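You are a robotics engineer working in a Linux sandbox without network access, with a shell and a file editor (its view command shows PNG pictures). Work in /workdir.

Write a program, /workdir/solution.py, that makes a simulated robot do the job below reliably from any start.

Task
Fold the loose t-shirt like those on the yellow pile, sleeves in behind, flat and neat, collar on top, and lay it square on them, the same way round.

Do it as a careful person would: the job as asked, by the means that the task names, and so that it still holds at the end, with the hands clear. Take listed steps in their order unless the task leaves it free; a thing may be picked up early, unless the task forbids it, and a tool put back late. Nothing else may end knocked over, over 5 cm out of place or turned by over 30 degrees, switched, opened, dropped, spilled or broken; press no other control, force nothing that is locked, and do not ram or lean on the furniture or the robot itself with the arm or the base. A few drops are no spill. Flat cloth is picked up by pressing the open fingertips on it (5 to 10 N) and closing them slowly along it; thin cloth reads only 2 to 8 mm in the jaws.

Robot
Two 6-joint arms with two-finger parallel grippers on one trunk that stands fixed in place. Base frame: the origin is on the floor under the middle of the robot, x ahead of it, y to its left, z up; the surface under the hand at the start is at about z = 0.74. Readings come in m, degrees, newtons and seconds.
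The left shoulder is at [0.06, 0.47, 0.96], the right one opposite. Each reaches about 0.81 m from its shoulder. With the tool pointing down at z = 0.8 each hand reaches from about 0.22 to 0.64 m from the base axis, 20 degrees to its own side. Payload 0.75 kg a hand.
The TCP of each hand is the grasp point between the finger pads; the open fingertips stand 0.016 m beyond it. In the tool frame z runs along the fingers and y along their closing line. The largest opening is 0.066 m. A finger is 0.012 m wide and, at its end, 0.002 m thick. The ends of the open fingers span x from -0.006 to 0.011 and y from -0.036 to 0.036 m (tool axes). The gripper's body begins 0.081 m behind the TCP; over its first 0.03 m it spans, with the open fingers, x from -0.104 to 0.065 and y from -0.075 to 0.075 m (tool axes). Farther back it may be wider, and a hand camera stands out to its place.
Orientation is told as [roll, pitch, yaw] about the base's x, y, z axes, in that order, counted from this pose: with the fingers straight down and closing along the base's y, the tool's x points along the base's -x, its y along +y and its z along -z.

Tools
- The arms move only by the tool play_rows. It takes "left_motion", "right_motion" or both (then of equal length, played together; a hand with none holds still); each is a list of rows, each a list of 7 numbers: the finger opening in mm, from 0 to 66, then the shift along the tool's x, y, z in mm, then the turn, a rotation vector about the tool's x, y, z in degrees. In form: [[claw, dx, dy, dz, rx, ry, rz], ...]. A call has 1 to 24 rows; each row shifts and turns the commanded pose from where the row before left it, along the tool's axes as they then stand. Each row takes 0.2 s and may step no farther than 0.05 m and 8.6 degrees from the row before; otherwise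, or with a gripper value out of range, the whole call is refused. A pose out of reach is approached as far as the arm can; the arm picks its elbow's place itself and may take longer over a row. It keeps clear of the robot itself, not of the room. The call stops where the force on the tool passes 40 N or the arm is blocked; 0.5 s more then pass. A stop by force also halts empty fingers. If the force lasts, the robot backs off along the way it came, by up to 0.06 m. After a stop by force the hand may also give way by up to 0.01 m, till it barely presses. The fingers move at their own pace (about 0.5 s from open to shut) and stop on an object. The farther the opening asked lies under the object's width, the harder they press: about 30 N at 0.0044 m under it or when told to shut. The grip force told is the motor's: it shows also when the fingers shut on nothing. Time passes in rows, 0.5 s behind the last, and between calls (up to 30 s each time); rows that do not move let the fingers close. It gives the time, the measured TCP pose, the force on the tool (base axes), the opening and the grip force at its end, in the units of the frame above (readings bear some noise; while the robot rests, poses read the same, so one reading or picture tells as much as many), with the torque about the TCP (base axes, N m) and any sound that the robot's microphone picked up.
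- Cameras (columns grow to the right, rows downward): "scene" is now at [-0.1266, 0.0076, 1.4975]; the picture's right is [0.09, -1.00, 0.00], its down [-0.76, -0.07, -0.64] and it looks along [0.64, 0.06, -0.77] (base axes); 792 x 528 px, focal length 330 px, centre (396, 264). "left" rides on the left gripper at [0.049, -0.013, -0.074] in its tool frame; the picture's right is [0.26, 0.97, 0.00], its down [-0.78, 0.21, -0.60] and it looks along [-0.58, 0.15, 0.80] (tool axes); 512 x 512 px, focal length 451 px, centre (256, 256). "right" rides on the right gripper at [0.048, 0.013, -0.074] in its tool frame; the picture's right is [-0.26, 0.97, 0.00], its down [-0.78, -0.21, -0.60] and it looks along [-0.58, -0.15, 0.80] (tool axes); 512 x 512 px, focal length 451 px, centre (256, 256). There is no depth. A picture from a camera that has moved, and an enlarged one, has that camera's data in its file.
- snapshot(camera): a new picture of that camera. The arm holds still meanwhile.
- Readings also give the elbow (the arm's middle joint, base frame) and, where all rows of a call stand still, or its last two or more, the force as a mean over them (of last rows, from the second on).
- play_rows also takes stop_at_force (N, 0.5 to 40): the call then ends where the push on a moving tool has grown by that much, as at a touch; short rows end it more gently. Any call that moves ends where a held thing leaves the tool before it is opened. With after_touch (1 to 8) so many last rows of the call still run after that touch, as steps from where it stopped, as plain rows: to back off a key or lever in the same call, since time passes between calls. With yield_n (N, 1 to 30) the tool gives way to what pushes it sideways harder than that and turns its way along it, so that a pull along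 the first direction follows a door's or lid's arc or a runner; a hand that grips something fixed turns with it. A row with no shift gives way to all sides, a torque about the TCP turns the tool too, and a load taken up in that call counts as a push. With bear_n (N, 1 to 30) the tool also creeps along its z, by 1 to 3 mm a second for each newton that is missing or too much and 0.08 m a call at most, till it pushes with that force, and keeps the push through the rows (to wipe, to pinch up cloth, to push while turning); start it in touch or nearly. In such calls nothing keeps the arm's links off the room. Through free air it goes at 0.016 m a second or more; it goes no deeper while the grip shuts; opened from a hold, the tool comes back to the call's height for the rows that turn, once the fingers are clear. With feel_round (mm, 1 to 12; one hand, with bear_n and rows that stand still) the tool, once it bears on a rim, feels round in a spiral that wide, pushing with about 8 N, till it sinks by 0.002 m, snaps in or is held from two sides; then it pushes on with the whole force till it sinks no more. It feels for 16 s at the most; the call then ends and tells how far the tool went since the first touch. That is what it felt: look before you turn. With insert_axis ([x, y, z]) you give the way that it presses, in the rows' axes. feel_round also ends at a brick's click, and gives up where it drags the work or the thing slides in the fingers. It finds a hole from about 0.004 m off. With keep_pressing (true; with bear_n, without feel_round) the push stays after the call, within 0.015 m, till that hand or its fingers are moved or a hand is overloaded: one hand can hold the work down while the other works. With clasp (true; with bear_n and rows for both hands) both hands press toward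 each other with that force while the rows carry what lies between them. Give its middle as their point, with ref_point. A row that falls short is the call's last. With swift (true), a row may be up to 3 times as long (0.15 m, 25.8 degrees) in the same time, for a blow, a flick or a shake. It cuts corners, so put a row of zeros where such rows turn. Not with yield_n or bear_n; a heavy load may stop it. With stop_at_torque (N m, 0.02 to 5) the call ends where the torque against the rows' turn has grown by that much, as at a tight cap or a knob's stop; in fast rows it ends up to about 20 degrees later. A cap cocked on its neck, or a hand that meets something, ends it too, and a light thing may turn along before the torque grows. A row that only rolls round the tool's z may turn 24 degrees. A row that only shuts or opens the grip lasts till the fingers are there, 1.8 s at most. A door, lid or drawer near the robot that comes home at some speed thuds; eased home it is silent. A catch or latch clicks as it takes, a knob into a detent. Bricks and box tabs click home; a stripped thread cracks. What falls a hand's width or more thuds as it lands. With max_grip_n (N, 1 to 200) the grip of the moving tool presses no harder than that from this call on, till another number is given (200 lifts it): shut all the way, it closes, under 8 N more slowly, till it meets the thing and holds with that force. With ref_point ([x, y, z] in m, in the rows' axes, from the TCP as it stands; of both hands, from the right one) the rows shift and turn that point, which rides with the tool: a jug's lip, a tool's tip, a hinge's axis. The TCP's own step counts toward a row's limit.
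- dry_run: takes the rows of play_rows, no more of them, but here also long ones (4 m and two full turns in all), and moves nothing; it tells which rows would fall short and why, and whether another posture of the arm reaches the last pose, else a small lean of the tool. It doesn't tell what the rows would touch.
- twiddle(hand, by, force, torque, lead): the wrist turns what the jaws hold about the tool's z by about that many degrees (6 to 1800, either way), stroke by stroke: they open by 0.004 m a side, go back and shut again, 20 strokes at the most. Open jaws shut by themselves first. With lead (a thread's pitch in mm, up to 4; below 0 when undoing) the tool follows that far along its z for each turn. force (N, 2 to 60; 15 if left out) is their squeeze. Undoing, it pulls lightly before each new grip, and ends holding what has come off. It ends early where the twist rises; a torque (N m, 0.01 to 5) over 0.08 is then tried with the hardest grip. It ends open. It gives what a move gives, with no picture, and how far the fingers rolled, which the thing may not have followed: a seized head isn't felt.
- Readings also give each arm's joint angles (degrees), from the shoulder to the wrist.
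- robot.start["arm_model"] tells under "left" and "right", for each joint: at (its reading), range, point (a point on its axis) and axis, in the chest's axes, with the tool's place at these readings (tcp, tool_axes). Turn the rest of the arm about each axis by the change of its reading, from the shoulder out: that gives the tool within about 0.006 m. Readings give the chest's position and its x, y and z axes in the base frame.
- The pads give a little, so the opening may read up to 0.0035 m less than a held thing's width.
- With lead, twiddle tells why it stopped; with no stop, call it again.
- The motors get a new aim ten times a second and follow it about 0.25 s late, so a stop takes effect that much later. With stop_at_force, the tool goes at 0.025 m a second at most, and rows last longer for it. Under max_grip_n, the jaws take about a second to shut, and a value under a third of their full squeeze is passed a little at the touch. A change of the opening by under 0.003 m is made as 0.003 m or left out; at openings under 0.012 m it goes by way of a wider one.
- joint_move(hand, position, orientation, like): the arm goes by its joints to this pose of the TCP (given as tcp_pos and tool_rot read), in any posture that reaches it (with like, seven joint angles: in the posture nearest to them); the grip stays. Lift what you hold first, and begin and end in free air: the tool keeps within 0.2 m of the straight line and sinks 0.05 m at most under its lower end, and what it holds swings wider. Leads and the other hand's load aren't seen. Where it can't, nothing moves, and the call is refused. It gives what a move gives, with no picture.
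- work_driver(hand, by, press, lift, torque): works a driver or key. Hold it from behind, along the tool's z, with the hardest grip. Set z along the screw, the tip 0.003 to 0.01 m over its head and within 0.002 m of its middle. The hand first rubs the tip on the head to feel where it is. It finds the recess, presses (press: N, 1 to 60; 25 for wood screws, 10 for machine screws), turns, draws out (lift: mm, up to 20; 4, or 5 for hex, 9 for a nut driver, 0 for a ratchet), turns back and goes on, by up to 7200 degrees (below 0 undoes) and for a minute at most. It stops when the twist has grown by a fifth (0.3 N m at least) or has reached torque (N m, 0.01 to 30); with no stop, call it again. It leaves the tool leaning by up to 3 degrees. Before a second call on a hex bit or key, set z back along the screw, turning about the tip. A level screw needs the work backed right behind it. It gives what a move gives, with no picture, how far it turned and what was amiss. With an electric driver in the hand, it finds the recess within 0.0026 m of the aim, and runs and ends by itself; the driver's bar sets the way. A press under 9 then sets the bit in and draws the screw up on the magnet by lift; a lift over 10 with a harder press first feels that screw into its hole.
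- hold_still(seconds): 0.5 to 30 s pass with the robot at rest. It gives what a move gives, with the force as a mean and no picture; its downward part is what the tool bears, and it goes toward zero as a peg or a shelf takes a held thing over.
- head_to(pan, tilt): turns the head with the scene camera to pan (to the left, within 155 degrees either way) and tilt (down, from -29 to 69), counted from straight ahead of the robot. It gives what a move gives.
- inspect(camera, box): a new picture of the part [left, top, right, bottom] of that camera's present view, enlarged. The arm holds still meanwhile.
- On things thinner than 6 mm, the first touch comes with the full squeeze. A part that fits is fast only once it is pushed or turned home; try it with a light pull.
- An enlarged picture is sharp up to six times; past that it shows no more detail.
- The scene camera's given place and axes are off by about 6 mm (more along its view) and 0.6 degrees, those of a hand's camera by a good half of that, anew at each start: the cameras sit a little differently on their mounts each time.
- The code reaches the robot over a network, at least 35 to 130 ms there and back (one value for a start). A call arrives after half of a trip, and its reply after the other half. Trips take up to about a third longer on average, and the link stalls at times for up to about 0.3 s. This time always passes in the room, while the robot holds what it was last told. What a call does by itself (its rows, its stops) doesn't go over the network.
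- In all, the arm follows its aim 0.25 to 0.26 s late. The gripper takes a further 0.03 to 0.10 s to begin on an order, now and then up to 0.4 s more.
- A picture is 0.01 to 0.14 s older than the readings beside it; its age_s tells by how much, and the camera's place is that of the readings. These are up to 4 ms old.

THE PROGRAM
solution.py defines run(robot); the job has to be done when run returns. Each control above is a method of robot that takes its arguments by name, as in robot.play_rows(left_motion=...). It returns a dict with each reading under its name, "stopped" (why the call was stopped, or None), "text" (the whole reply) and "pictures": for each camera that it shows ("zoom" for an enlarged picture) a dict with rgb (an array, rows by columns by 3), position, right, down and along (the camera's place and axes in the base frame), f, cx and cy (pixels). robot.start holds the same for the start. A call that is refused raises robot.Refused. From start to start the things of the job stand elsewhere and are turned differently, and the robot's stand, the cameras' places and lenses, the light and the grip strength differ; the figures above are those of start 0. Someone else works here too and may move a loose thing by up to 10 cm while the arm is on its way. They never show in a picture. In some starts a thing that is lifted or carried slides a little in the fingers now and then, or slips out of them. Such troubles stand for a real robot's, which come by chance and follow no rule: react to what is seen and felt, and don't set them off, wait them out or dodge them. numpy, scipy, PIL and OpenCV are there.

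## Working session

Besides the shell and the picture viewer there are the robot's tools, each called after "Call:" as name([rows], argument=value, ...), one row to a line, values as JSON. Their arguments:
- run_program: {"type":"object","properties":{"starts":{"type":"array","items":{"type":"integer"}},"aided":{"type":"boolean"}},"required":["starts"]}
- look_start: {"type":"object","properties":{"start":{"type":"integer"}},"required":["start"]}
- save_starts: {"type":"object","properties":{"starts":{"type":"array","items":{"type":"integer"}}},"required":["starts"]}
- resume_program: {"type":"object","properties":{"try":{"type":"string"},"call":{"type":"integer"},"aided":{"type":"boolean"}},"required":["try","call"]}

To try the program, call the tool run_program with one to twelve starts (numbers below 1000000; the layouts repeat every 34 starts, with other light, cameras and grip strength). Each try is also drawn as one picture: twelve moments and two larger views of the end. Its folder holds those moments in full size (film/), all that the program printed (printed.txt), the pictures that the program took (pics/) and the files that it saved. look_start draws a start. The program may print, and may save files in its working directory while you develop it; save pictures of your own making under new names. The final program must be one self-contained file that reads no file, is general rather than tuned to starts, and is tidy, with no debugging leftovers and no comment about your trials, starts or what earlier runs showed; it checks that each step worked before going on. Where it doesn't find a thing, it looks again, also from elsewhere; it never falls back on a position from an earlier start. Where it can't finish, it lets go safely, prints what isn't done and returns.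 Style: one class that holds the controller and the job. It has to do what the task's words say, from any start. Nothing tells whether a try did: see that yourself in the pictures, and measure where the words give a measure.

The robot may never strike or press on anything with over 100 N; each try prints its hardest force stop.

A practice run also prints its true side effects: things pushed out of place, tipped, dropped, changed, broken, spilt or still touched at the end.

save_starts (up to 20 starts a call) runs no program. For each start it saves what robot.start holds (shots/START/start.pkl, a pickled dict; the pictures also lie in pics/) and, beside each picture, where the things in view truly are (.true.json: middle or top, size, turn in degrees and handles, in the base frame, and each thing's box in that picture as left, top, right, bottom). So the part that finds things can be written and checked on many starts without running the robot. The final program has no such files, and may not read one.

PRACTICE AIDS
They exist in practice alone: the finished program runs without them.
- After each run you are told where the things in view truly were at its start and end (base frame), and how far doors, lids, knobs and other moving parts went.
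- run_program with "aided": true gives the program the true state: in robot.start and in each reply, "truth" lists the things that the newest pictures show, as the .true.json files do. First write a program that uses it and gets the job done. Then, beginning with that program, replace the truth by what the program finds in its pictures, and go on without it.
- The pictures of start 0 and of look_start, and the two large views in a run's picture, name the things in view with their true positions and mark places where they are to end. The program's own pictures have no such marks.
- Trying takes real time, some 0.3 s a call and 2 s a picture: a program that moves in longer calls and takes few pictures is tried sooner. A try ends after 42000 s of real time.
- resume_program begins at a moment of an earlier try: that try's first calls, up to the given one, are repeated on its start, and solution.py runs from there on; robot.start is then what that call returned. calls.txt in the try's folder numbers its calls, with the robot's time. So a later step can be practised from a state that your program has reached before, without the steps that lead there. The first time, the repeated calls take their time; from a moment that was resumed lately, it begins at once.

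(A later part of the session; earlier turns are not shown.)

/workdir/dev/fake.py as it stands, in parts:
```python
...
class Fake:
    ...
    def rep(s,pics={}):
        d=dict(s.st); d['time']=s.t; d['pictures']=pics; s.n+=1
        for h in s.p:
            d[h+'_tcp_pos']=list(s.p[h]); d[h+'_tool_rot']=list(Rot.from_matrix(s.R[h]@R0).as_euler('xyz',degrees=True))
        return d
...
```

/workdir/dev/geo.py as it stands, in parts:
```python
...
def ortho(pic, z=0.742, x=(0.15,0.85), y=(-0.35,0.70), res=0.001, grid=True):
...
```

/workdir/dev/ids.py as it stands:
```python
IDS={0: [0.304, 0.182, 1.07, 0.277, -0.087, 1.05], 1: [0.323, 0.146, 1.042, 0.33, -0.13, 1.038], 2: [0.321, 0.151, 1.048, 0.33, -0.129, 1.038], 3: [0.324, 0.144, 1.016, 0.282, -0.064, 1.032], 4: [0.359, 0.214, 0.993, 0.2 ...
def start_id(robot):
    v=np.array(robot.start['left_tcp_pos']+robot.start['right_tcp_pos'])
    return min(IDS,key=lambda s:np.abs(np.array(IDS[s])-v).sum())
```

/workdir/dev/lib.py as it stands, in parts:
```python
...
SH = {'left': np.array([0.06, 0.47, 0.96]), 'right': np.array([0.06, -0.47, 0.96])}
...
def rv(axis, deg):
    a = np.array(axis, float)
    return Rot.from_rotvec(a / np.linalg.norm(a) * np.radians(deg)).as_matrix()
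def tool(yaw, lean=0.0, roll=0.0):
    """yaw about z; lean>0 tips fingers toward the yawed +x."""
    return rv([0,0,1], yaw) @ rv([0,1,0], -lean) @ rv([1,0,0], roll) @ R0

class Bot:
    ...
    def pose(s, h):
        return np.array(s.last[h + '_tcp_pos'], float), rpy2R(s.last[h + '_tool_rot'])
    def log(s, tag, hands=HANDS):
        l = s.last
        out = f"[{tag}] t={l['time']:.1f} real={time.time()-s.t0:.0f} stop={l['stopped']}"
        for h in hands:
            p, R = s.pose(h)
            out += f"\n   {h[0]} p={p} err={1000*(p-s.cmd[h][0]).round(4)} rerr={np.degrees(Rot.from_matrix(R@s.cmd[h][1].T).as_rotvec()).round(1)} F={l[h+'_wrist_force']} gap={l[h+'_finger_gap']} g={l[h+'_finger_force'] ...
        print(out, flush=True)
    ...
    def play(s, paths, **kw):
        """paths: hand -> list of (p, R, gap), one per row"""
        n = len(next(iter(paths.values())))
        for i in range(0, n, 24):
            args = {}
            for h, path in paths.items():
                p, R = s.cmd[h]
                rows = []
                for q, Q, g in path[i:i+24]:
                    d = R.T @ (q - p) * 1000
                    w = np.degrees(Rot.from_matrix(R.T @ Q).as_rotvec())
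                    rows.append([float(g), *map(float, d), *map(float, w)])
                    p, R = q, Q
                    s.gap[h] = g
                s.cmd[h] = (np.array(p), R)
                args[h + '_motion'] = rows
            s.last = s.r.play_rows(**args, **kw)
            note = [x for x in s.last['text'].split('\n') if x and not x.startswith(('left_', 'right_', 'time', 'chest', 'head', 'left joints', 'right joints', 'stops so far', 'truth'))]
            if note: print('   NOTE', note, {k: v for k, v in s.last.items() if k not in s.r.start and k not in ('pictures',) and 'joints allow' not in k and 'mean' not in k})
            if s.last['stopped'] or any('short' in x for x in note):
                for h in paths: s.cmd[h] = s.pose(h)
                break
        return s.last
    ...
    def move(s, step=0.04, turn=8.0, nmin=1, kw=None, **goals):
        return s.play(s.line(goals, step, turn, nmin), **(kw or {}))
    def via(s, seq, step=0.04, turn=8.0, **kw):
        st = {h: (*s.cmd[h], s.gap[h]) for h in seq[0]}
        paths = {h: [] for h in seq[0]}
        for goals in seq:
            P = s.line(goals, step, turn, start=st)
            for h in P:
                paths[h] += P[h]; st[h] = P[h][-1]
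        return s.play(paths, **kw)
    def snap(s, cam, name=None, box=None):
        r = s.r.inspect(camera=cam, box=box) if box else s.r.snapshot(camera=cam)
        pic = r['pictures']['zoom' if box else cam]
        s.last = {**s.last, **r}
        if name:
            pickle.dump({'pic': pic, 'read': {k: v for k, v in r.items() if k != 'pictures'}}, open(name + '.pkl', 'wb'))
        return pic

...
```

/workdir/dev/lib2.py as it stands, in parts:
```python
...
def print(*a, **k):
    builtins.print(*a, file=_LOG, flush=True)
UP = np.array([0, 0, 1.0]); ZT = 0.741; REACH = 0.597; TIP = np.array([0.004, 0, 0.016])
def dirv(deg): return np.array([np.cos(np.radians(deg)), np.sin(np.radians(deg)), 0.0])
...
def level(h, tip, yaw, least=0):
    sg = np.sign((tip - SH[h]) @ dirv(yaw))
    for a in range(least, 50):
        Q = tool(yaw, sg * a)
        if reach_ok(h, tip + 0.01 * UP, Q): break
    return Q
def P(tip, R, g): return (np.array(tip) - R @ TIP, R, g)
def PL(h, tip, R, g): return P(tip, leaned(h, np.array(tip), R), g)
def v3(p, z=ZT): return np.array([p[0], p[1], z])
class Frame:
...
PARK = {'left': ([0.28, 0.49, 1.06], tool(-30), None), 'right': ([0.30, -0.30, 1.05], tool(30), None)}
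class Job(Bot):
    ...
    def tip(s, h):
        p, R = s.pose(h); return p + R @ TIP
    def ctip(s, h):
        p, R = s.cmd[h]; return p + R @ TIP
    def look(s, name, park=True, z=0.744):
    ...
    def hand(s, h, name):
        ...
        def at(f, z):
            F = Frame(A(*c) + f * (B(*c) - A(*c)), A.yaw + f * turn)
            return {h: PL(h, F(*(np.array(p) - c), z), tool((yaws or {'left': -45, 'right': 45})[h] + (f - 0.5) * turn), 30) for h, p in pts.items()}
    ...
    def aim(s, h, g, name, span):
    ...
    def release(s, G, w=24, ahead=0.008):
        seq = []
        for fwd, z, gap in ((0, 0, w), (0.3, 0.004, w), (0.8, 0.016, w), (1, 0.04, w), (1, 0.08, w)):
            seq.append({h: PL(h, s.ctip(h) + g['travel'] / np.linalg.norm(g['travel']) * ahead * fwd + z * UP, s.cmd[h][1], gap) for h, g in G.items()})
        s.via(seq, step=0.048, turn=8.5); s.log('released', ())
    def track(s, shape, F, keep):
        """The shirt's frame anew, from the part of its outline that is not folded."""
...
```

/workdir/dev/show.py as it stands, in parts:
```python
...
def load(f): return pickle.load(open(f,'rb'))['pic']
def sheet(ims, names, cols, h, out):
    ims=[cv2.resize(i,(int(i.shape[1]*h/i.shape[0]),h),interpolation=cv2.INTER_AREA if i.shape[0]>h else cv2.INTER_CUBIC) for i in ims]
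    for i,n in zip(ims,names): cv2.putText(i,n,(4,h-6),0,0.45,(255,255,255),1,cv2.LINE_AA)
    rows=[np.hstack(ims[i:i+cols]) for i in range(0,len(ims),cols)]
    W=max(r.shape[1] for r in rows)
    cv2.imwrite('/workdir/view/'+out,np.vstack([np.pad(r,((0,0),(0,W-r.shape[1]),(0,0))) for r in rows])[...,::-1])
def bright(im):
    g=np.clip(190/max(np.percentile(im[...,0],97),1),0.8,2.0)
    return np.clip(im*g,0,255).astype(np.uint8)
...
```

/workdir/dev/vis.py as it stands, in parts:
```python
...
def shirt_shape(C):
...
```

View /workdir/view/a.png

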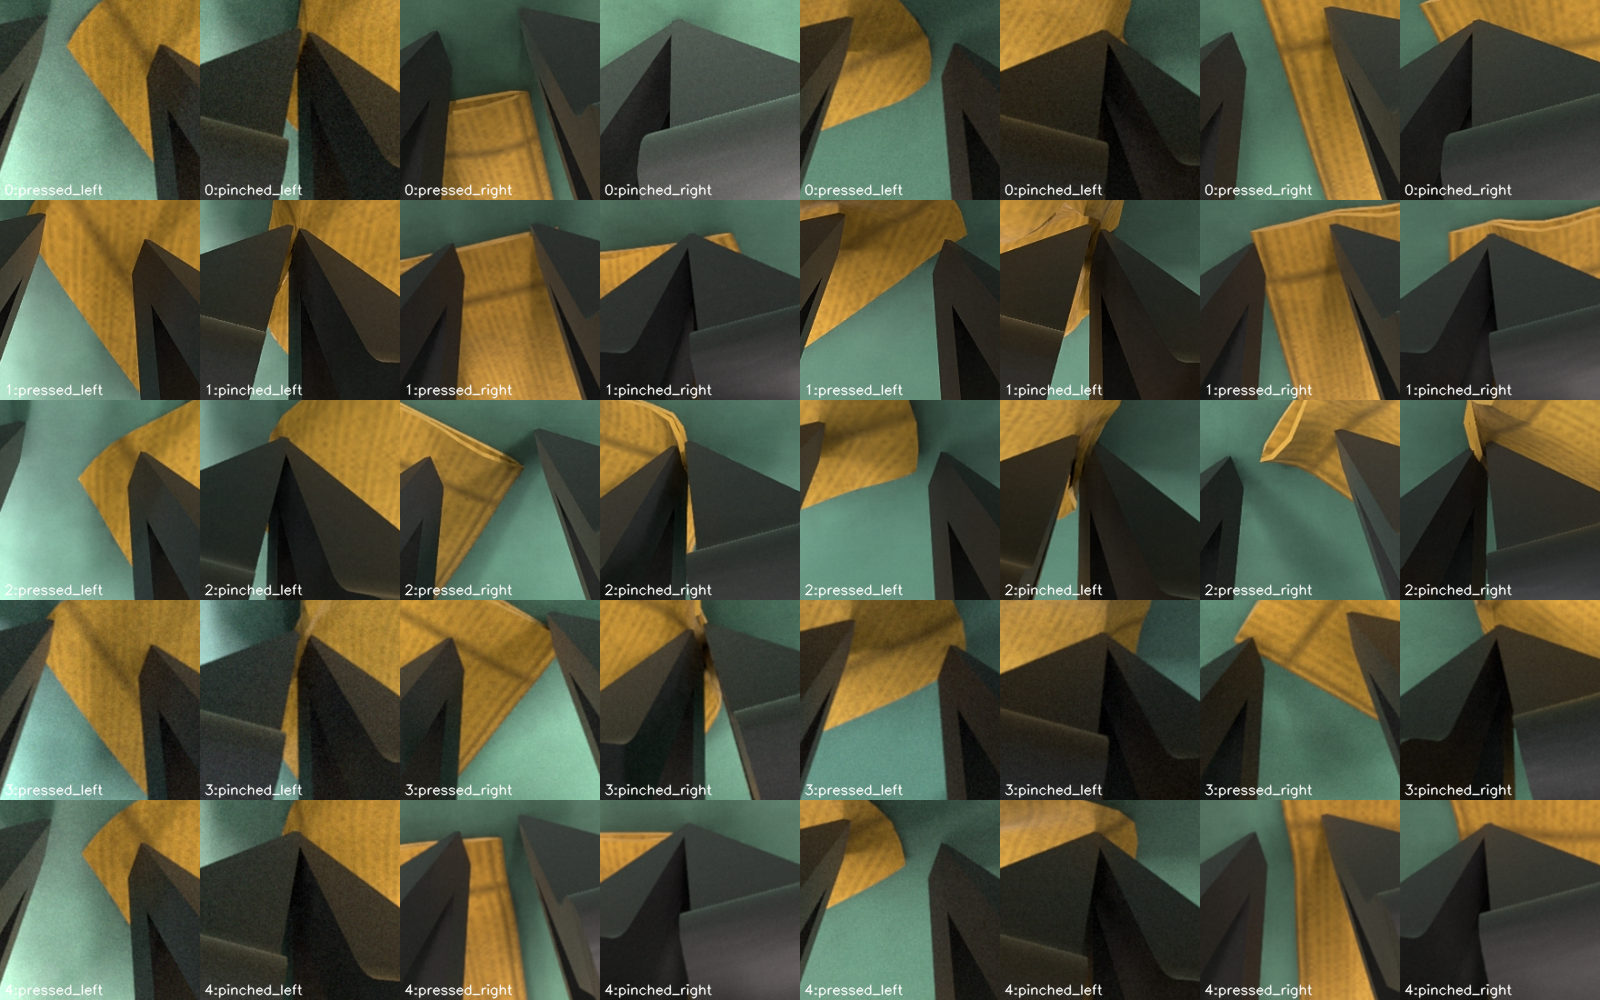

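```bash
cd /workdir/dev; cat e3.py | head -20; grep -A2 -h '^\[pinched\|^start' /workdir/runs/004_start*/log.txt | grep -v '^\[\|^--\|truth\|^{' | cut -c1-150; grep -n "def pinch" -A22 /workdir/runs/004_start0/solution.py | cut -c1-190
```

```text
def run(robot):
    sid = start_id(robot); print('start', sid)
    b = Job(robot)
    S = Frame((0.2485, 0.028), 5.0)
    b.look('start')
    F = 0.088
    own = {1: 'left', -1: 'right'}; other = {1: 'right', -1: 'left'}
    def sleeve(sd, u=0.315, v=0.196, w=0.03):
        h = own[sd]; pt = S(u, sd * v); R = level(h, pt + sd * S.V * w / 2, S.yaw)
        return {h: dict(pt=pt, out=sd * S.V, w=w, R=R, Rend=tool(S.yaw), to=S(u, sd * (2 * F - v + 0.007)))}
    def hem_own(sd, u=0.03, v=0.132, w=0.028):
        h = own[sd]; pt = S(u, sd * v)
        return {h: dict(pt=pt, out=sd * S.V, w=w, R=tool(S.yaw), Rend=tool(S.yaw), to=S(u, sd * (2 * F - v + 0.007)))}
    def hem_along(sd, u=0.05, v=0.152, w=0.028):
        h = other[sd]; pt = S(u, sd * v); R = level(h, pt, S.yaw + sd * 90)
        return {h: dict(pt=pt, out=-S.U, w=w, R=R, Rend=tool(S.yaw + sd * 90, 40), to=S(u, sd * (2 * F - v + 0.007)))}
    def hem_diag(sd, u, v=0.138, w=0.028):
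        h = other[sd]; pt = S(u, sd * v); yaw = S.yaw + sd * 45; out = dirv(yaw + sd * 90); R = level(h, pt + out * w / 2, yaw)
        return {h: dict(pt=pt, out=out, w=w, R=R, Rend=tool(S.yaw), to=S(u, sd * (2 * F - v + 0.007)))}
    if sid == 0:
start 0
   l p=[0.2859 0.4901 1.0577] err=[ 5.9  0.1 -2.3] rerr=[-0.6  0.5  0.1] F=[5.0, -0.1, 0.6] gap=0.0661 g=0.1
   l p=[0.5487 0.2545 0.7576] err=[ 3.7  1.8 11.6] rerr=[-0.9 -1.1  0.2] F=[-6.6, 5.1, 9.3] gap=0.0049 g=0.9
   r p=[0.2786 0.1824 0.761 ] err=[-5.2  6.8 17.1] rerr=[ 2.1 -0.7 -0. ] F=[2.4, 7.7, 9.9] gap=0.0053 g=5.2
   r p=[ 0.5783 -0.1451  0.759 ] err=[-0.1 -3.2 13. ] rerr=[ 1.  -0.8 -0.2] F=[-10.1, -8.8, 8.9] gap=0.0024 g=14.2
   l p=[ 0.307  -0.1171  0.7559] err=[-2.3 -1.4 10.3] rerr=[-0.7 -0.4 -0. ] F=[-5.6, 10.0, 6.7] gap=0.0024 g=9.8
start 1
   l p=[0.2836 0.4902 1.0575] err=[ 3.6  0.2 -2.5] rerr=[-1.   0.2  0.1] F=[4.1, 0.0, 2.5] gap=0.0661 g=0.1
   l p=[0.546  0.2641 0.7604] err=[ 1.  11.4 14.4] rerr=[-0.8 -0.1 -0.3] F=[-0.1, 0.4, 1.8] gap=0.0305 g=0.0
   r p=[0.2928 0.1754 0.7666] err=[-6.9  8.5 22.6] rerr=[ 0.2 -0.4 -0.1] F=[0.3, -0.3, 1.5] gap=0.028 g=0.1
   r p=[ 0.5696 -0.134   0.7657] err=[-8.8  7.9 19.7] rerr=[0.4 0.2 0.3] F=[-9.5, -7.0, 1.5] gap=0.0 g=25.7
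   l p=[ 0.2887 -0.0983  0.7598] err=[-3.3  7.9 14. ] rerr=[-0.6 -0.4 -0.4] F=[2.1, -11.8, 7.9] gap=0.0 g=2.1
start 2
   l p=[0.2821 0.4889 1.0569] err=[ 2.1 -1.1 -3.1] rerr=[-0.8  0.1  0.2] F=[4.2, 0.1, 2.1] gap=0.066 g=0.0
   l p=[0.5505 0.2521 0.7578] err=[ 5.5 -0.6 11.8] rerr=[-0.9 -1.2  0.2] F=[-6.9, 4.8, 11.1] gap=0.002 g=18.0
   l p=[0.2693 0.1769 0.7564] err=[0. 0. 0.] rerr=[0. 0. 0.] F=[0.3, -1.2, 0.7] gap=0.0065 g=2.1
   r p=[ 0.5808 -0.146   0.7575] err=[ 2.4 -4.1 11.5] rerr=[ 0.8 -0.9 -0.4] F=[-4.5, -4.5, 10.1] gap=0.0055 g=0.2
start 3
   l p=[0.2823 0.4874 1.0563] err=[ 2.3 -2.6 -3.7] rerr=[-0.8  0.3  0.1] F=[4.1, 0.0, 2.4] gap=0.0661 g=0.0
   l p=[0.2727 0.1605 0.7588] err=[ 6.  -3.6 12.8] rerr=[-1.6 -1.   0.1] F=[-4.3, 7.4, 18.3] gap=0.0038 g=8.6
   l p=[0.4613 0.1789 0.7586] err=[ 5.3 -1.8 12.6] rerr=[-1.  -0.8  0.2] F=[-4.9, 6.8, 10.9] gap=0.0 g=25.9
start 4
   l p=[0.2815 0.4922 1.058 ] err=[ 1.5  2.2 -2. ] rerr=[-0.7  0.3  0. ] F=[3.6, 1.3, 1.6] gap=0.066 g=0.1
   r p=[ 0.5815 -0.1446  0.7598] err=[ 3.1 -2.7 13.8] rerr=[ 1.1 -0.8 -0.1] F=[-12.0, -8.1, 9.2] gap=0.0046 g=0.1
   l p=[ 0.2918 -0.1162  0.7586] err=[ -0.2 -10.   12.8] rerr=[-1.  -1.  -0.5] F=[3.0, -11.1, 11.0] gap=0.0036 g=0.1
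   l p=[0.5489 0.2514 0.7577] err=[ 3.9 -1.3 11.7] rerr=[-0.5 -1.  -0. ] F=[-6.1, 4.8, 8.0] gap=0.002 g=4.8
   r p=[0.2956 0.1723 0.7604] err=[-4.1  5.4 16.4] rerr=[ 1.7 -1.2  0.8] F=[-2.3, 2.8, 9.9] gap=0.0016 g=33.1
start 5
   l p=[0.2841 0.4925 1.0591] err=[ 4.1  2.5 -0.9] rerr=[-1.   0.3 -0.1] F=[4.5, 0.8, 2.0] gap=0.0659 g=0.1
   l p=[0.5896 0.1986 0.756 ] err=[ 4.6  0.6 10. ] rerr=[-0.6 -0.4  0.5] F=[-10.3, 7.1, 6.2] gap=0.0011 g=1.3
   r p=[0.3012 0.1447 0.7566] err=[-3.5  9.2 11.6] rerr=[ 1.3 -0.9  0.3] F=[2.2, 11.9, 9.2] gap=0.0021 g=8.2
144:    def pinch(s, G, press=0.011, rows=6, pics=True):
145-        """G: hand -> dict(pt (still finger), out (unit, toward the moving finger), w (m), R)"""
146-        mid = {h: g['pt'] + g['out'] * g['w'] / 2 for h, g in G.items()}
147-        s.via([{h: P(mid[h] + 0.07 * UP, leaned(h, mid[h] + 0.07 * UP, g['R']), g['w'] * 1000) for h, g in G.items()},
148-               {h: P(mid[h] + 0.022 * UP, g['R'], g['w'] * 1000) for h, g in G.items()}], step=0.045)
149-        s.log('above', G)
150-        if pics:
151-            for h in G: s.hand(h, 'above')
152-        paths = {}
153-        for h, g in G.items():
154-            w = g['w'] * 1000
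155-            path = [P(mid[h] + z * UP, g['R'], w) for z in (0.008, -0.003, -press, -press)]
156-            for k in range(1, rows + 1):
157-                f = k / rows
158-                path.append(P(mid[h] - g['out'] * (g['w'] / 2 - 0.002) * f * g.get('shift', 1) - press * UP, g['R'], w * (1 - f)))
159-            paths[h] = path
160-        s.play(paths); s.log('pinched', G)
161-        if pics:
162-            for h in G: s.hand(h, 'pinched')
163-    def arc(s, G, n=14, hk=0.75, zend=0.012):
164-        """G: hand -> dict(pt, to, R, Rend)"""
165-        paths = {}
166-        for h, g in G.items():
```

```bash
cd /workdir/runs; sed -n 1,40p 005_start8/log.txt | grep -v truth | cut -c1-170; grep -h NOTE 005_start*/log.txt | cut -c1-330 | sort | uniq -c | sort -rn | head -12
```

```text
start 8 (0, ('d', 20, 26), (20, 26), 0.8, (22, 20), 'collar')
[start] t=3.0 real=10 stop=None
{'o': array([0.2412, 0.0436]), 'yaw': np.float64(4.5), 'length': np.float64(0.4362619348801171), 'half': np.float64(0.16272359632214212), 'tip': array([0.3319, 0.2525]), 
[slid] t=8.8 real=126 stop=None
   l p=[0.533  0.1198 0.7904] err=[ -2.7   2.7 -26.6] rerr=[1.6 2.3 0.3] F=[0.1, 0.5, -1.7] gap=0.0298 g=0.0
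   r p=[ 0.4313 -0.1194  0.8001] err=[ -4.6  -2.1 -16.9] rerr=[-1.   1.1 -0. ] F=[-0.4, -0.9, -2.5] gap=0.0302 g=0.0
[turned] t=11.6 real=136 stop=None
   track [ 0.0058 -0.0072] -1.5 0.7574257425742574
[above] t=15.3 real=146 stop=None
   l p=[0.6025 0.2527 0.7917] err=[-2.1 -2.2  6.7] rerr=[-0.2  0.3 -0.2] F=[-8.3, 4.4, 1.1] gap=0.0268 g=0.0
   r p=[0.2781 0.1561 0.7887] err=[ 1.7 -1.6  3.4] rerr=[-0.6 -0.2 -0.2] F=[-3.7, -12.8, -0.3] gap=0.0274 g=0.1
   aim left n=52 t=[ 15.  -11.5] total=[ 15.  -11.5] a=-4.2 q=1.00 mount=None
   aim right n=58 t=[  7.5 -26.8] total=[  7.5 -26.8] a=0.0 q=1.00 mount=[-0.6 -3.9]
   NOTE ['left hand out of reach, approached as far as the arm can: row 1 (row 1: joint 2 at its end (1 is at the shoulder); short by 0.004 m and 0.0 degrees)'] {'left ha
[pressed] t=16.5 real=166 stop=None
   l p=[0.6197 0.2419 0.7939] err=[0. 0. 0.] rerr=[0. 0. 0.] F=[-15.8, 6.9, 3.3] gap=0.0268 g=0.1
   r p=[0.2816 0.1278 0.7546] err=[0. 0. 0.] rerr=[0. 0. 0.] F=[3.4, 11.4, -2.4] gap=0.0274 g=0.0
   aim left n=52 t=[ 8.5 -1.3] total=[ 23.5 -12.8] a=-4.1 q=0.94 mount=None
   off left along=2.2 across=-7.8
   aim right n=68 t=[ 3.3 -0.8] total=[ 10.7 -27.5] a=-4.5 q=0.84 mount=[-0.1 -3.9]
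   off right along=-2.0 across=-5.9
   NOTE ['left hand out of reach, approached as far as the arm can: row 1 (row 1: joint 2 at its end (1 is at the shoulder); short by 0.019 m and 1.0 degrees)'] {'left ha
[pressed] t=17.6 real=203 stop=None
   l p=[0.6208 0.2412 0.7924] err=[0. 0. 0.] rerr=[0. 0. 0.] F=[-15.7, 5.9, 3.8] gap=0.0268 g=0.1
   aim left n=47 t=[-4.2  1.7] total=[ 19.3 -11.1] a=-3.8 q=1.00 mount=None
   off left along=3.4 across=-2.0
[pinched] t=19.5 real=249 stop=None
   l p=[0.6229 0.2388 0.8017] err=[ 2.1 -2.4  9.3] rerr=[-0.2 -0.7 -0. ] F=[-5.9, 2.5, 5.3] gap=0.0 g=25.2
   r p=[0.2821 0.1254 0.7541] err=[ 0.5 -2.4 -0.5] rerr=[-0.   0.  -0.4] F=[1.1, 1.0, -1.9] gap=0.0 g=24.7
   NOTE ['left hand out of reach, approached as far as the arm can: row 13 (row 13: joint 2 at its end (1 is at the shoulder); short by 0.007 m and 1.0 degrees)'] {'left 
[arc] t=22.9 real=276 stop=None
   l p=[0.619 0.006 0.796] err=[0. 0. 0.] rerr=[0. 0. 0.] F=[0.0, -0.3, 2.6] gap=0.0 g=25.0
   r p=[0.2941 0.029  0.7966] err=[0. 0. 0.] rerr=[0. 0. 0.] F=[2.5, 5.5, -0.7] gap=0.0 g=24.7
[held] t=22.9 real=278 stop=None
[released] t=25.7 real=285 stop=None
[side] t=29.1 real=295 stop=None
      2    NOTE ['stopped in row 9 (right hand): the held thing left the tool; the commanded pose is now the measured one'] {'stopped in row 9 (right hand)': 'the held thing left the tool; the commanded pose is now the measured one'}
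      2    NOTE ['left hand out of reach, approached as far as the arm can: row 3 (row 3: joint 2 at its end (1 is at the shoulder); short by 0.018 m and 0.0 degrees)'] {'left hand out of reach, approached as far as the arm can': 'row 3 (row 3: joint 2 at its end (1 is at the shoulder); short by 0.018 m and 0.0 degrees)'}
      2    NOTE ["left hand out of reach, approached as far as the arm can: row 2 (row 2: the arm would meet the robot's body; short by 0.004 m and 0.0 degrees)"] {'left hand out of reach, approached as far as the arm can': "row 2 (row 2: the arm would meet the robot's body; short by 0.004 m and 0.0 degrees)"}
      1    NOTE ['stopped in row 4 (left hand): the held thing left the tool; the commanded pose is now the measured one'] {'stopped in row 4 (left hand)': 'the held thing left the tool; the commanded pose is now the measured one'}
      1    NOTE ['right hand out of reach, approached as far as the arm can: row 3 (row 3: joint 2 at its end (1 is at the shoulder); short by 0.014 m and 0.0 degrees)'] {'right hand out of reach, approached as far as the arm can': 'row 3 (row 3: joint 2 at its end (1 is at the shoulder); short by 0.014 m and 0.0 degrees)'}
      1    NOTE ['right hand out of reach, approached as far as the arm can: row 20 (row 20: joint 2 at its end (1 is at the shoulder); short by 0.026 m and 6.0 degrees)'] {'right hand out of reach, approached as far as the arm can': 'row 20 (row 20: joint 2 at its end (1 is at the shoulder); short by 0.026 m and 6.0 degrees)'}
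      1    NOTE ['right hand out of reach, approached as far as the arm can: row 20 (row 20: joint 2 at its end (1 is at the shoulder); short by 0.025 m and 5.0 degrees)'] {'right hand out of reach, approached as far as the arm can': 'row 20 (row 20: joint 2 at its end (1 is at the shoulder); short by 0.025 m and 5.0 degrees)'}
      1    NOTE ['right hand out of reach, approached as far as the arm can: row 20 (row 20: joint 2 at its end (1 is at the shoulder); short by 0.019 m and 3.0 degrees)'] {'right hand out of reach, approached as far as the arm can': 'row 20 (row 20: joint 2 at its end (1 is at the shoulder); short by 0.019 m and 3.0 degrees)'}
      1    NOTE ['right hand out of reach, approached as far as the arm can: row 20 (row 20: joint 2 at its end (1 is at the shoulder); short by 0.013 m and 2.0 degrees)'] {'right hand out of reach, approached as far as the arm can': 'row 20 (row 20: joint 2 at its end (1 is at the shoulder); short by 0.013 m and 2.0 degrees)'}
      1    NOTE ['right hand out of reach, approached as far as the arm can: row 20 (row 20: joint 2 at its end (1 is at the shoulder); short by 0.01 m and 1.0 degrees)'] {'right hand out of reach, approached as far as the arm can': 'row 20 (row 20: joint 2 at its end (1 is at the shoulder); short by 0.01 m and 1.0 degrees)'}
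      1    NOTE ['right hand out of reach, approached as far as the arm can: row 19 (row 19: joint 2 at its end (1 is at the shoulder); short by 0.017 m and 5.0 degrees)'] {'right hand out of reach, approached as far as the arm can': 'row 19 (row 19: joint 2 at its end (1 is at the shoulder); short by 0.017 m and 5.0 degrees)'}
      1    NOTE ['right hand out of reach, approached as far as the arm can: row 19 (row 19: joint 2 at its end (1 is at the shoulder); short by 0.013 m and 4.0 degrees)'] {'right hand out of reach, approached as far as the arm can': 'row 19 (row 19: joint 2 at its end (1 is at the shoulder); short by 0.013 m and 4.0 degrees)'}
```

```bash
cd /workdir/dev; python3 - <<'E'
import glob,os
from show import *
from lib import proj
ims=[];names=[]
for s in (1,2,6):
    for pat in ('packet','hang_right','hang','over','laid'):
        f=glob.glob(f'/workdir/runs/005_start{s}/v??_{pat}.pkl')[0]; p=load(f); im=p['rgb']
        if pat=='hang': im=im[130:380,260:560]
        if pat=='over': im=im[100:350,170:470]
        if pat=='packet': im=ortho(p,z=0.755,x=(0.22,0.65),y=(-0.15,0.28))
        if pat=='laid': im=im[:, :im.shape[1]*6//10]
        ims.append(bright(im)); names.append(f'{s}:{pat}')
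sheet(ims,names,5,290,'a.png')
E
python3 -c "
import pickle
s=pickle.load(open('/workdir/shots/0/start.pkl','rb')); import pprint; pprint.pprint(s['arm_model']['left'],width=200); print([k for k in s])"
```

```text
{'at': [49.7, 3.93, 0.0, 83.27, -0.03, 93.39, 49.6],
 'axis': [[0.0, 0.0, -1.0], [0.7627, 0.6467, 0.0], [0.0, 0.0, 0.0], [0.7627, 0.6467, 0.0], [-0.646, 0.7618, -0.0489], [0.7627, 0.6468, 0.0005], [0.0062, -0.0081, 0.9999]],
 'point': [[0.06, 0.47, -0.048], [0.06, 0.47, 0.0], [0.06, 0.47, 0.0], [0.1117, 0.409, 0.2952], [0.2409, 0.2567, 0.305], [0.3055, 0.1805, 0.3099], [0.3048, 0.1813, 0.2052]],
 'range': [[-175.0, 175.0], [-104.0, 70.0], [0.0, 0.0], [2.0, 178.0], [-175.0, 175.0], [-105.0, 126.0], [-175.0, 175.0]],
 'slides': [False, False, False, False, False, False, False],
 'tcp': [0.3043, 0.1821, 0.1102],
 'tool_axes': [[-1.0, 0.001, 0.0054], [0.001, 1.0, 0.0081], [-0.0054, 0.0081, -1.0]]}
['stopped', 'text', 'time', 'left_tcp_pos', 'left_tool_rot', 'left_wrist_force', 'left_torque', 'left_finger_gap', 'left_finger_force', 'left_joint angles', 'left_elbow', 'right_tcp_pos', 'right_tool_rot', 'right_wrist_force', 'right_torque', 'right_finger_gap', 'right_finger_force', 'right_joint angles', 'right_elbow', 'chest position', 'chest axes', 'head pan, tilt', 'pictures', 'arm_model']
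```

View /workdir/view/a.png

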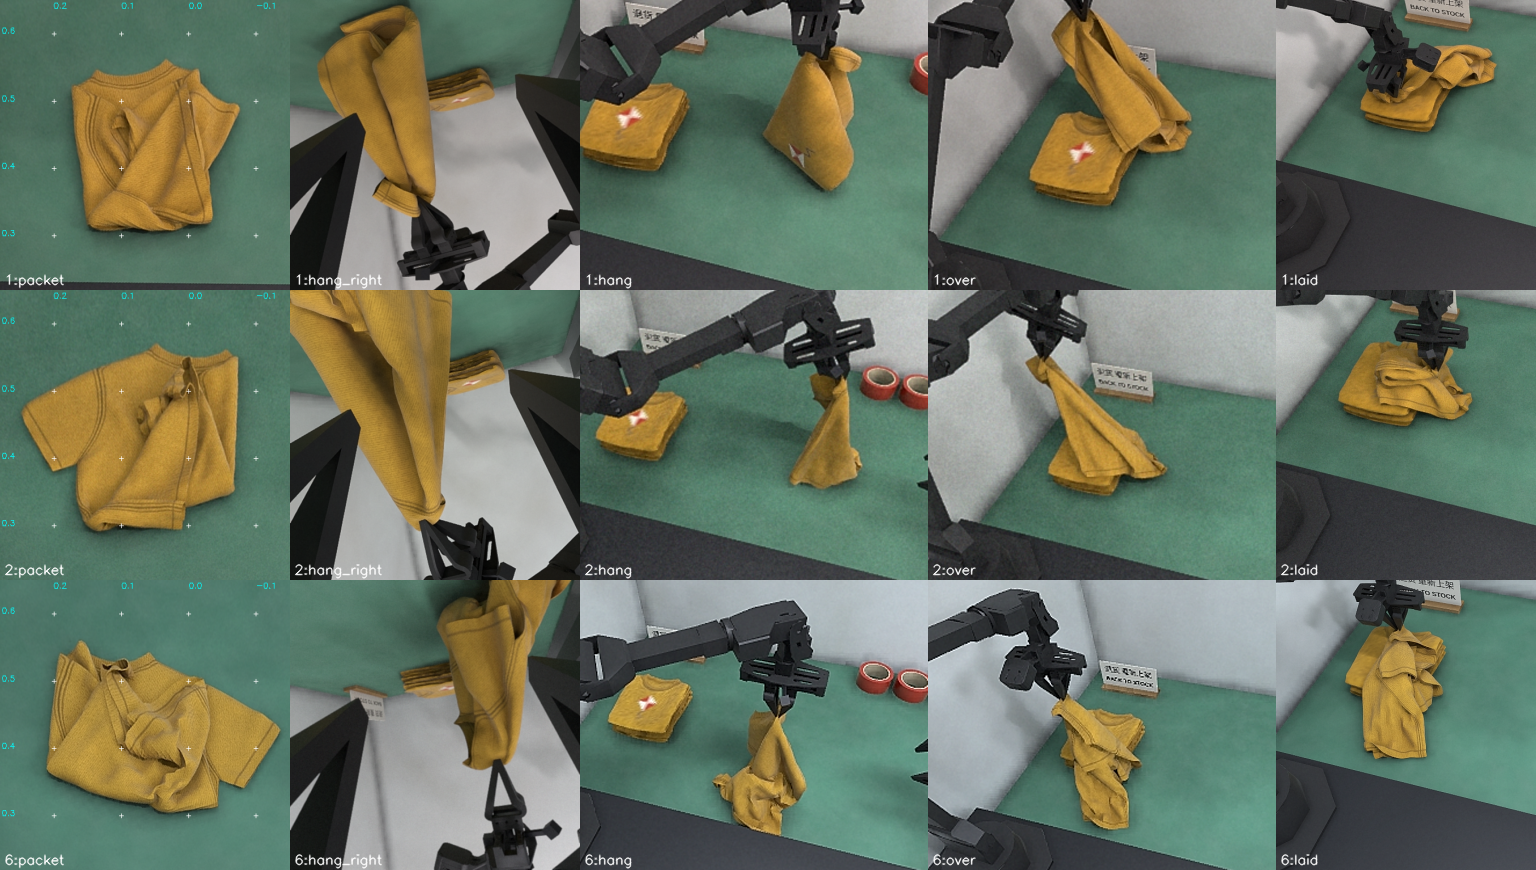

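```bash
cd /workdir/dev; python3 - <<'E'
s=open('lib.py').read()
s=s.replace("""if note: print('   NOTE', note, {k: v for k, v in s.last.items() if k not in s.r.start and k not in ('pictures',) and 'joints allow' not in k and 'mean' not in k})
            if s.last['stopped'] or any('short' in x for x in note):""","""if note: print('   NOTE', note)
            if s.last['stopped'] or any('now the measured' in x for x in note):""")
open('lib.py','w').write(s)
E
cat > e5.py <<'E'
def piles(b, tag):
    pic = b.snap('scene', f'v{b.k:02d}_{tag}'); b.k += 1
    out = sorted([t for t in b.last.get('truth', []) if t['name'] == 'folded t-shirt'], key=lambda t: -t['centre'][2])
    print('PILE', tag, [(t['centre'], t['yaw']) for t in out]); return out
def bite(b, G, press, shift, lift=0.03, let=True):
    for h, g in G.items():
        g['mid0'] = g['pt'] + g['out'] * g['w'] / 2; g['mid'] = g['mid0'].copy()
        g['R'] = rv(np.cross(UP, g['out']), g['bias']) @ g['R']
    b.via([{h: PL(h, g['mid'] + z * UP, g['R'], g['w'] * 1000) for h, g in G.items()} for z in (0.075, 0.02)], step=0.047, turn=8.4)
    for h, g in G.items(): b.aim(h, g, 'above', 0.028)
    paths = {}
    for h, g in G.items():
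        rad = v3(g['mid']) - v3(SH[h]); rad /= np.linalg.norm(rad)
        c = g['mid'] - 0.0005 * press * rad
        paths[h] = [P(c + z * UP, g['R'], g['w'] * 1000) for z in (0.018, 0.008, 0.0, -press / 1000, -press / 1000)]
    b.play(paths); b.log('pressed', G)
    for h, g in G.items():
        b.aim(h, g, 'pressed', 0.012); e = g['mid'] - b.tip(h); g['e'] = (e @ g['out'] * 1000, e @ np.cross(UP, g['out']) * 1000)
    n = int(max(g['w'] for g in G.values()) * 1000 - 9) // 5 + 1
    b.play({h: [P(b.ctip(h) - shift * g['out'] * (g['w'] - x / 1000) / 2, g['R'], x) for x in list(np.linspace(g['w'] * 1000, 9, n + 1)[1:]) + [0]] for h, g in G.items()})
    b.log('pinched', G)
    for h, g in G.items(): g['gap0'] = b.last[h + '_finger_gap']; g['Fz'] = b.last[h + '_wrist_force'][2]
    b.via([{h: PL(h, v3(b.ctip(h), ZT + z) - g['out'] * z * 0.6, g['R'], 0) for h, g in G.items()} for z in (0.005, lift)], step=0.02)
    for h, g in G.items():
        b.hand(h, 'lifted'); print(f"RES {h[0]} {g['name']} a={g['a']} w={g['w']*1000:.0f} bias={g['bias']} press={press} shift={shift} e=({g['e'][0]:.0f},{g['e'][1]:.0f}) Fz={g['Fz']} gap={g['gap0']*1000:.1f}/{b.last[h+'_finger_gap']*1000:.1f}")
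    if let:
        b.via([{h: PL(h, g['mid'] + z * UP + g['out'] * o, g['R'], gap) for h, g in G.items()} for z, o, gap in ((0.014, 0.005, 0), (0.014, 0.005, 30), (0.03, 0.01, 30), (0.08, 0.01, 30))], step=0.047)
def tilt_test(b, h, at, yaw):
    R = tool(yaw); at = v3(at)
    b.via([{h: P(at + z * UP, R, 66)} for z in (0.08, 0.02, 0.005, -0.009)], step=0.047); b.hand(h, 'tilt')
    for a in (0, 3, 6, 9, 6, 3, 0, -3, -6, -9, -6, -3, 0):
        Q = R @ rv([1, 0, 0], a); b.play({h: [P(at - 0.009 * UP, Q, 66)]})
        p, M = b.pose(h); print(f"TILT {h[0]} {at[:2]} yaw={yaw} cmd={a} read={np.degrees(Rot.from_matrix(R.T@M).as_rotvec())[0]:.1f} z={b.tip(h)[2]*1000:.1f} Fz={b.last[h+'_wrist_force'][2]} T={np.dot(b.last[h+'_torque'],R[:,0]):.2f}")
    b.via([{h: P(at + 0.08 * UP, R, 66)}], step=0.047)
def run(robot):
    sid = start_id(robot); print('start', sid)
    b = Job(robot); b.look('start')
    sh = shirt_shape(b.outline); S = Frame(sh['o'], sh['yaw'])
    if sid < 6:
        top = piles(b, 'p0')[0]; Pf = Frame(top['centre'], top['yaw'] + 90); zp = 0.803 - ZT
        def away(): b.move(step=0.048, turn=8.5, **PARK)
        if sid in (0, 1):
            d = (0.012, 0.024)[sid]; R = tool(0)
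            for k, (u0, mv) in enumerate((((0, -0.02), (0.05, 0, 0)), ((0.05, -0.02), (-0.06, 0, 0)))):
                a = Pf(*u0, zp); mv = np.array(mv)
                b.via([{'left': P(a + z * UP, R, 60)} for z in (0.08, 0.015, 0, -d)], step=0.04); b.log('press', ['left'])
                b.via([{'left': P(a + mv - d * UP, R, 60)}], step=0.01); b.log('drag', ['left'])
                b.via([{'left': P(a + mv + 0.08 * UP, R, 60)}], step=0.03); away(); piles(b, 'drag')
        if sid == 2:
            R = tool(Pf.yaw, 15); a = Pf(-0.14, 0, 0.012)
            b.via([{'left': P(a + z * UP, R, 60)} for z in (0.15, 0.02, 0)], step=0.04); b.log('down', ['left'])
            b.via([{'left': P(a + Pf.U * 0.075, R, 60)}], step=0.01); b.log('push', ['left'])
            b.via([{'left': P(a + Pf.U * 0.055, R, 60)}, {'left': P(a + Pf.U * 0.055 + 0.15 * UP, R, 60)}], step=0.04); away(); piles(b, 'push')
        if sid == 3:
            R = tool(Pf.yaw, 0); a = Pf(0.14, -0.02, 0.012)
            b.via([{'left': P(a + z * UP, R, 60)} for z in (0.15, 0.02, 0)], step=0.04); b.log('down', ['left'])
            b.via([{'left': P(a - Pf.U * 0.085, R, 60)}], step=0.01); b.log('push', ['left'])
            b.via([{'left': P(a - Pf.U * 0.065, R, 60)}, {'left': P(a - Pf.U * 0.065 + 0.15 * UP, R, 60)}], step=0.04); away(); piles(b, 'push')
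        if sid in (0, 1, 2, 3):
            tilt_test(b, 'right', (0.42, -0.27), 0); tilt_test(b, 'right', (0.42, -0.27), 60); tilt_test(b, 'right', (0.3, -0.25), 0)
            b.move(step=0.048, turn=8.5, **PARK)
            return
        o2 = dirv(S.yaw + 76); pt = S(*sh['tip']) - o2 * 0.045
        G = {'left': dict(name='slv', a=45, pt=pt, out=o2, w=0.04, bias=0, R=level('left', pt, S.yaw - 14))}
        bite(b, G, 11, 1, let=False); R = G['left']['R']
        b.via([{'left': P(q, R, 0)} for q in (Pf(0.04, -0.14, zp + 0.05), Pf(0.03, 0.0, zp + 0.04), Pf(0.03, 0.07, zp + 0.015))], step=0.025); b.log('drawn', ['left'])
        b.release({'left': dict(travel=Pf.V)}); b.look('on'); piles(b, 'on')
        d = 0.006 if sid == 4 else 0.012; a = Pf(0.02, -0.04, zp); R = tool(Pf.yaw + 90); mv = Pf.V * 0.06
        b.via([{'left': P(a + z * UP, R, 60)} for z in (0.08, 0.015, 0, -d)], step=0.04); b.log('press', ['left']); b.hand('left', 'press')
        b.via([{'left': P(a + mv - d * UP, R, 60)}], step=0.012); b.log('drag', ['left']); b.hand('left', 'drag')
        b.via([{'left': P(a + mv + 0.08 * UP, R, 60)}], step=0.03); b.look('slid'); piles(b, 'slid')
        return
    a, w, bias, press, shift = {6: (34, 30, 0, 10, 1), 7: (34, 30, 0, 10, 0), 8: (30, 38, 4, 10, 1), 9: (30, 38, 0, 10, 0), 10: (26, 36, 6, 12, 1), 11: (42, 38, 0, 10, 1)}[sid]
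    def corner(h, name, sd, c, deg):
        o2 = dirv(S.yaw + sd * deg); pt = S(c[0], sd * c[1]) - o2 * a / 1000
        return dict(name=name, a=a, pt=pt, out=o2, w=w / 1000, bias=bias, R=level(h, pt + o2 * w / 2000, S.yaw + sd * (deg - 90)))
    cuff = (sh['tip'][0] - 0.092, sh['tip'][1] - 0.049)
    for G in ({'left': corner('left', 'slv', 1, sh['tip'], 76), 'right': corner('right', 'hem', -1, (0, sh['half']), 135)},
              {'left': corner('left', 'hem', 1, (0.012, sh['half'] - 0.002), 110), 'right': corner('right', 'cuff', -1, cuff, 120)},
              {'left': corner('left', 'edge', 1, (0.15, sh['half']), 90), 'right': corner('right', 'edge', -1, (0.12, sh['half']), 90)}):
        bite(b, G, press, shift); b.look('after')
        S = b.track(sh, S, lambda M: M[:, 0] > -1)
E
cat lib.py ids.py vis.py lib2.py e5.py > ../solution.py; sed -i "s/d=dict(s.st); d\['time'\]=s.t;/d=dict(s.st); d['truth']=[{'name':'folded t-shirt','centre':[0.48,0.45,0.792],'yaw':-90}]; d['time']=s.t;/" fake.py; python3 fake.py 0 2 3 4 6 8 2>&1 | uniq | head -30
```

```text
0 time 67.9 calls 64
2 time 59.5 calls 59
3 time 61.3 calls 59
4 time 28.4 calls 25
6 time 37.7 calls 43
8 time 38.1 calls 43
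```

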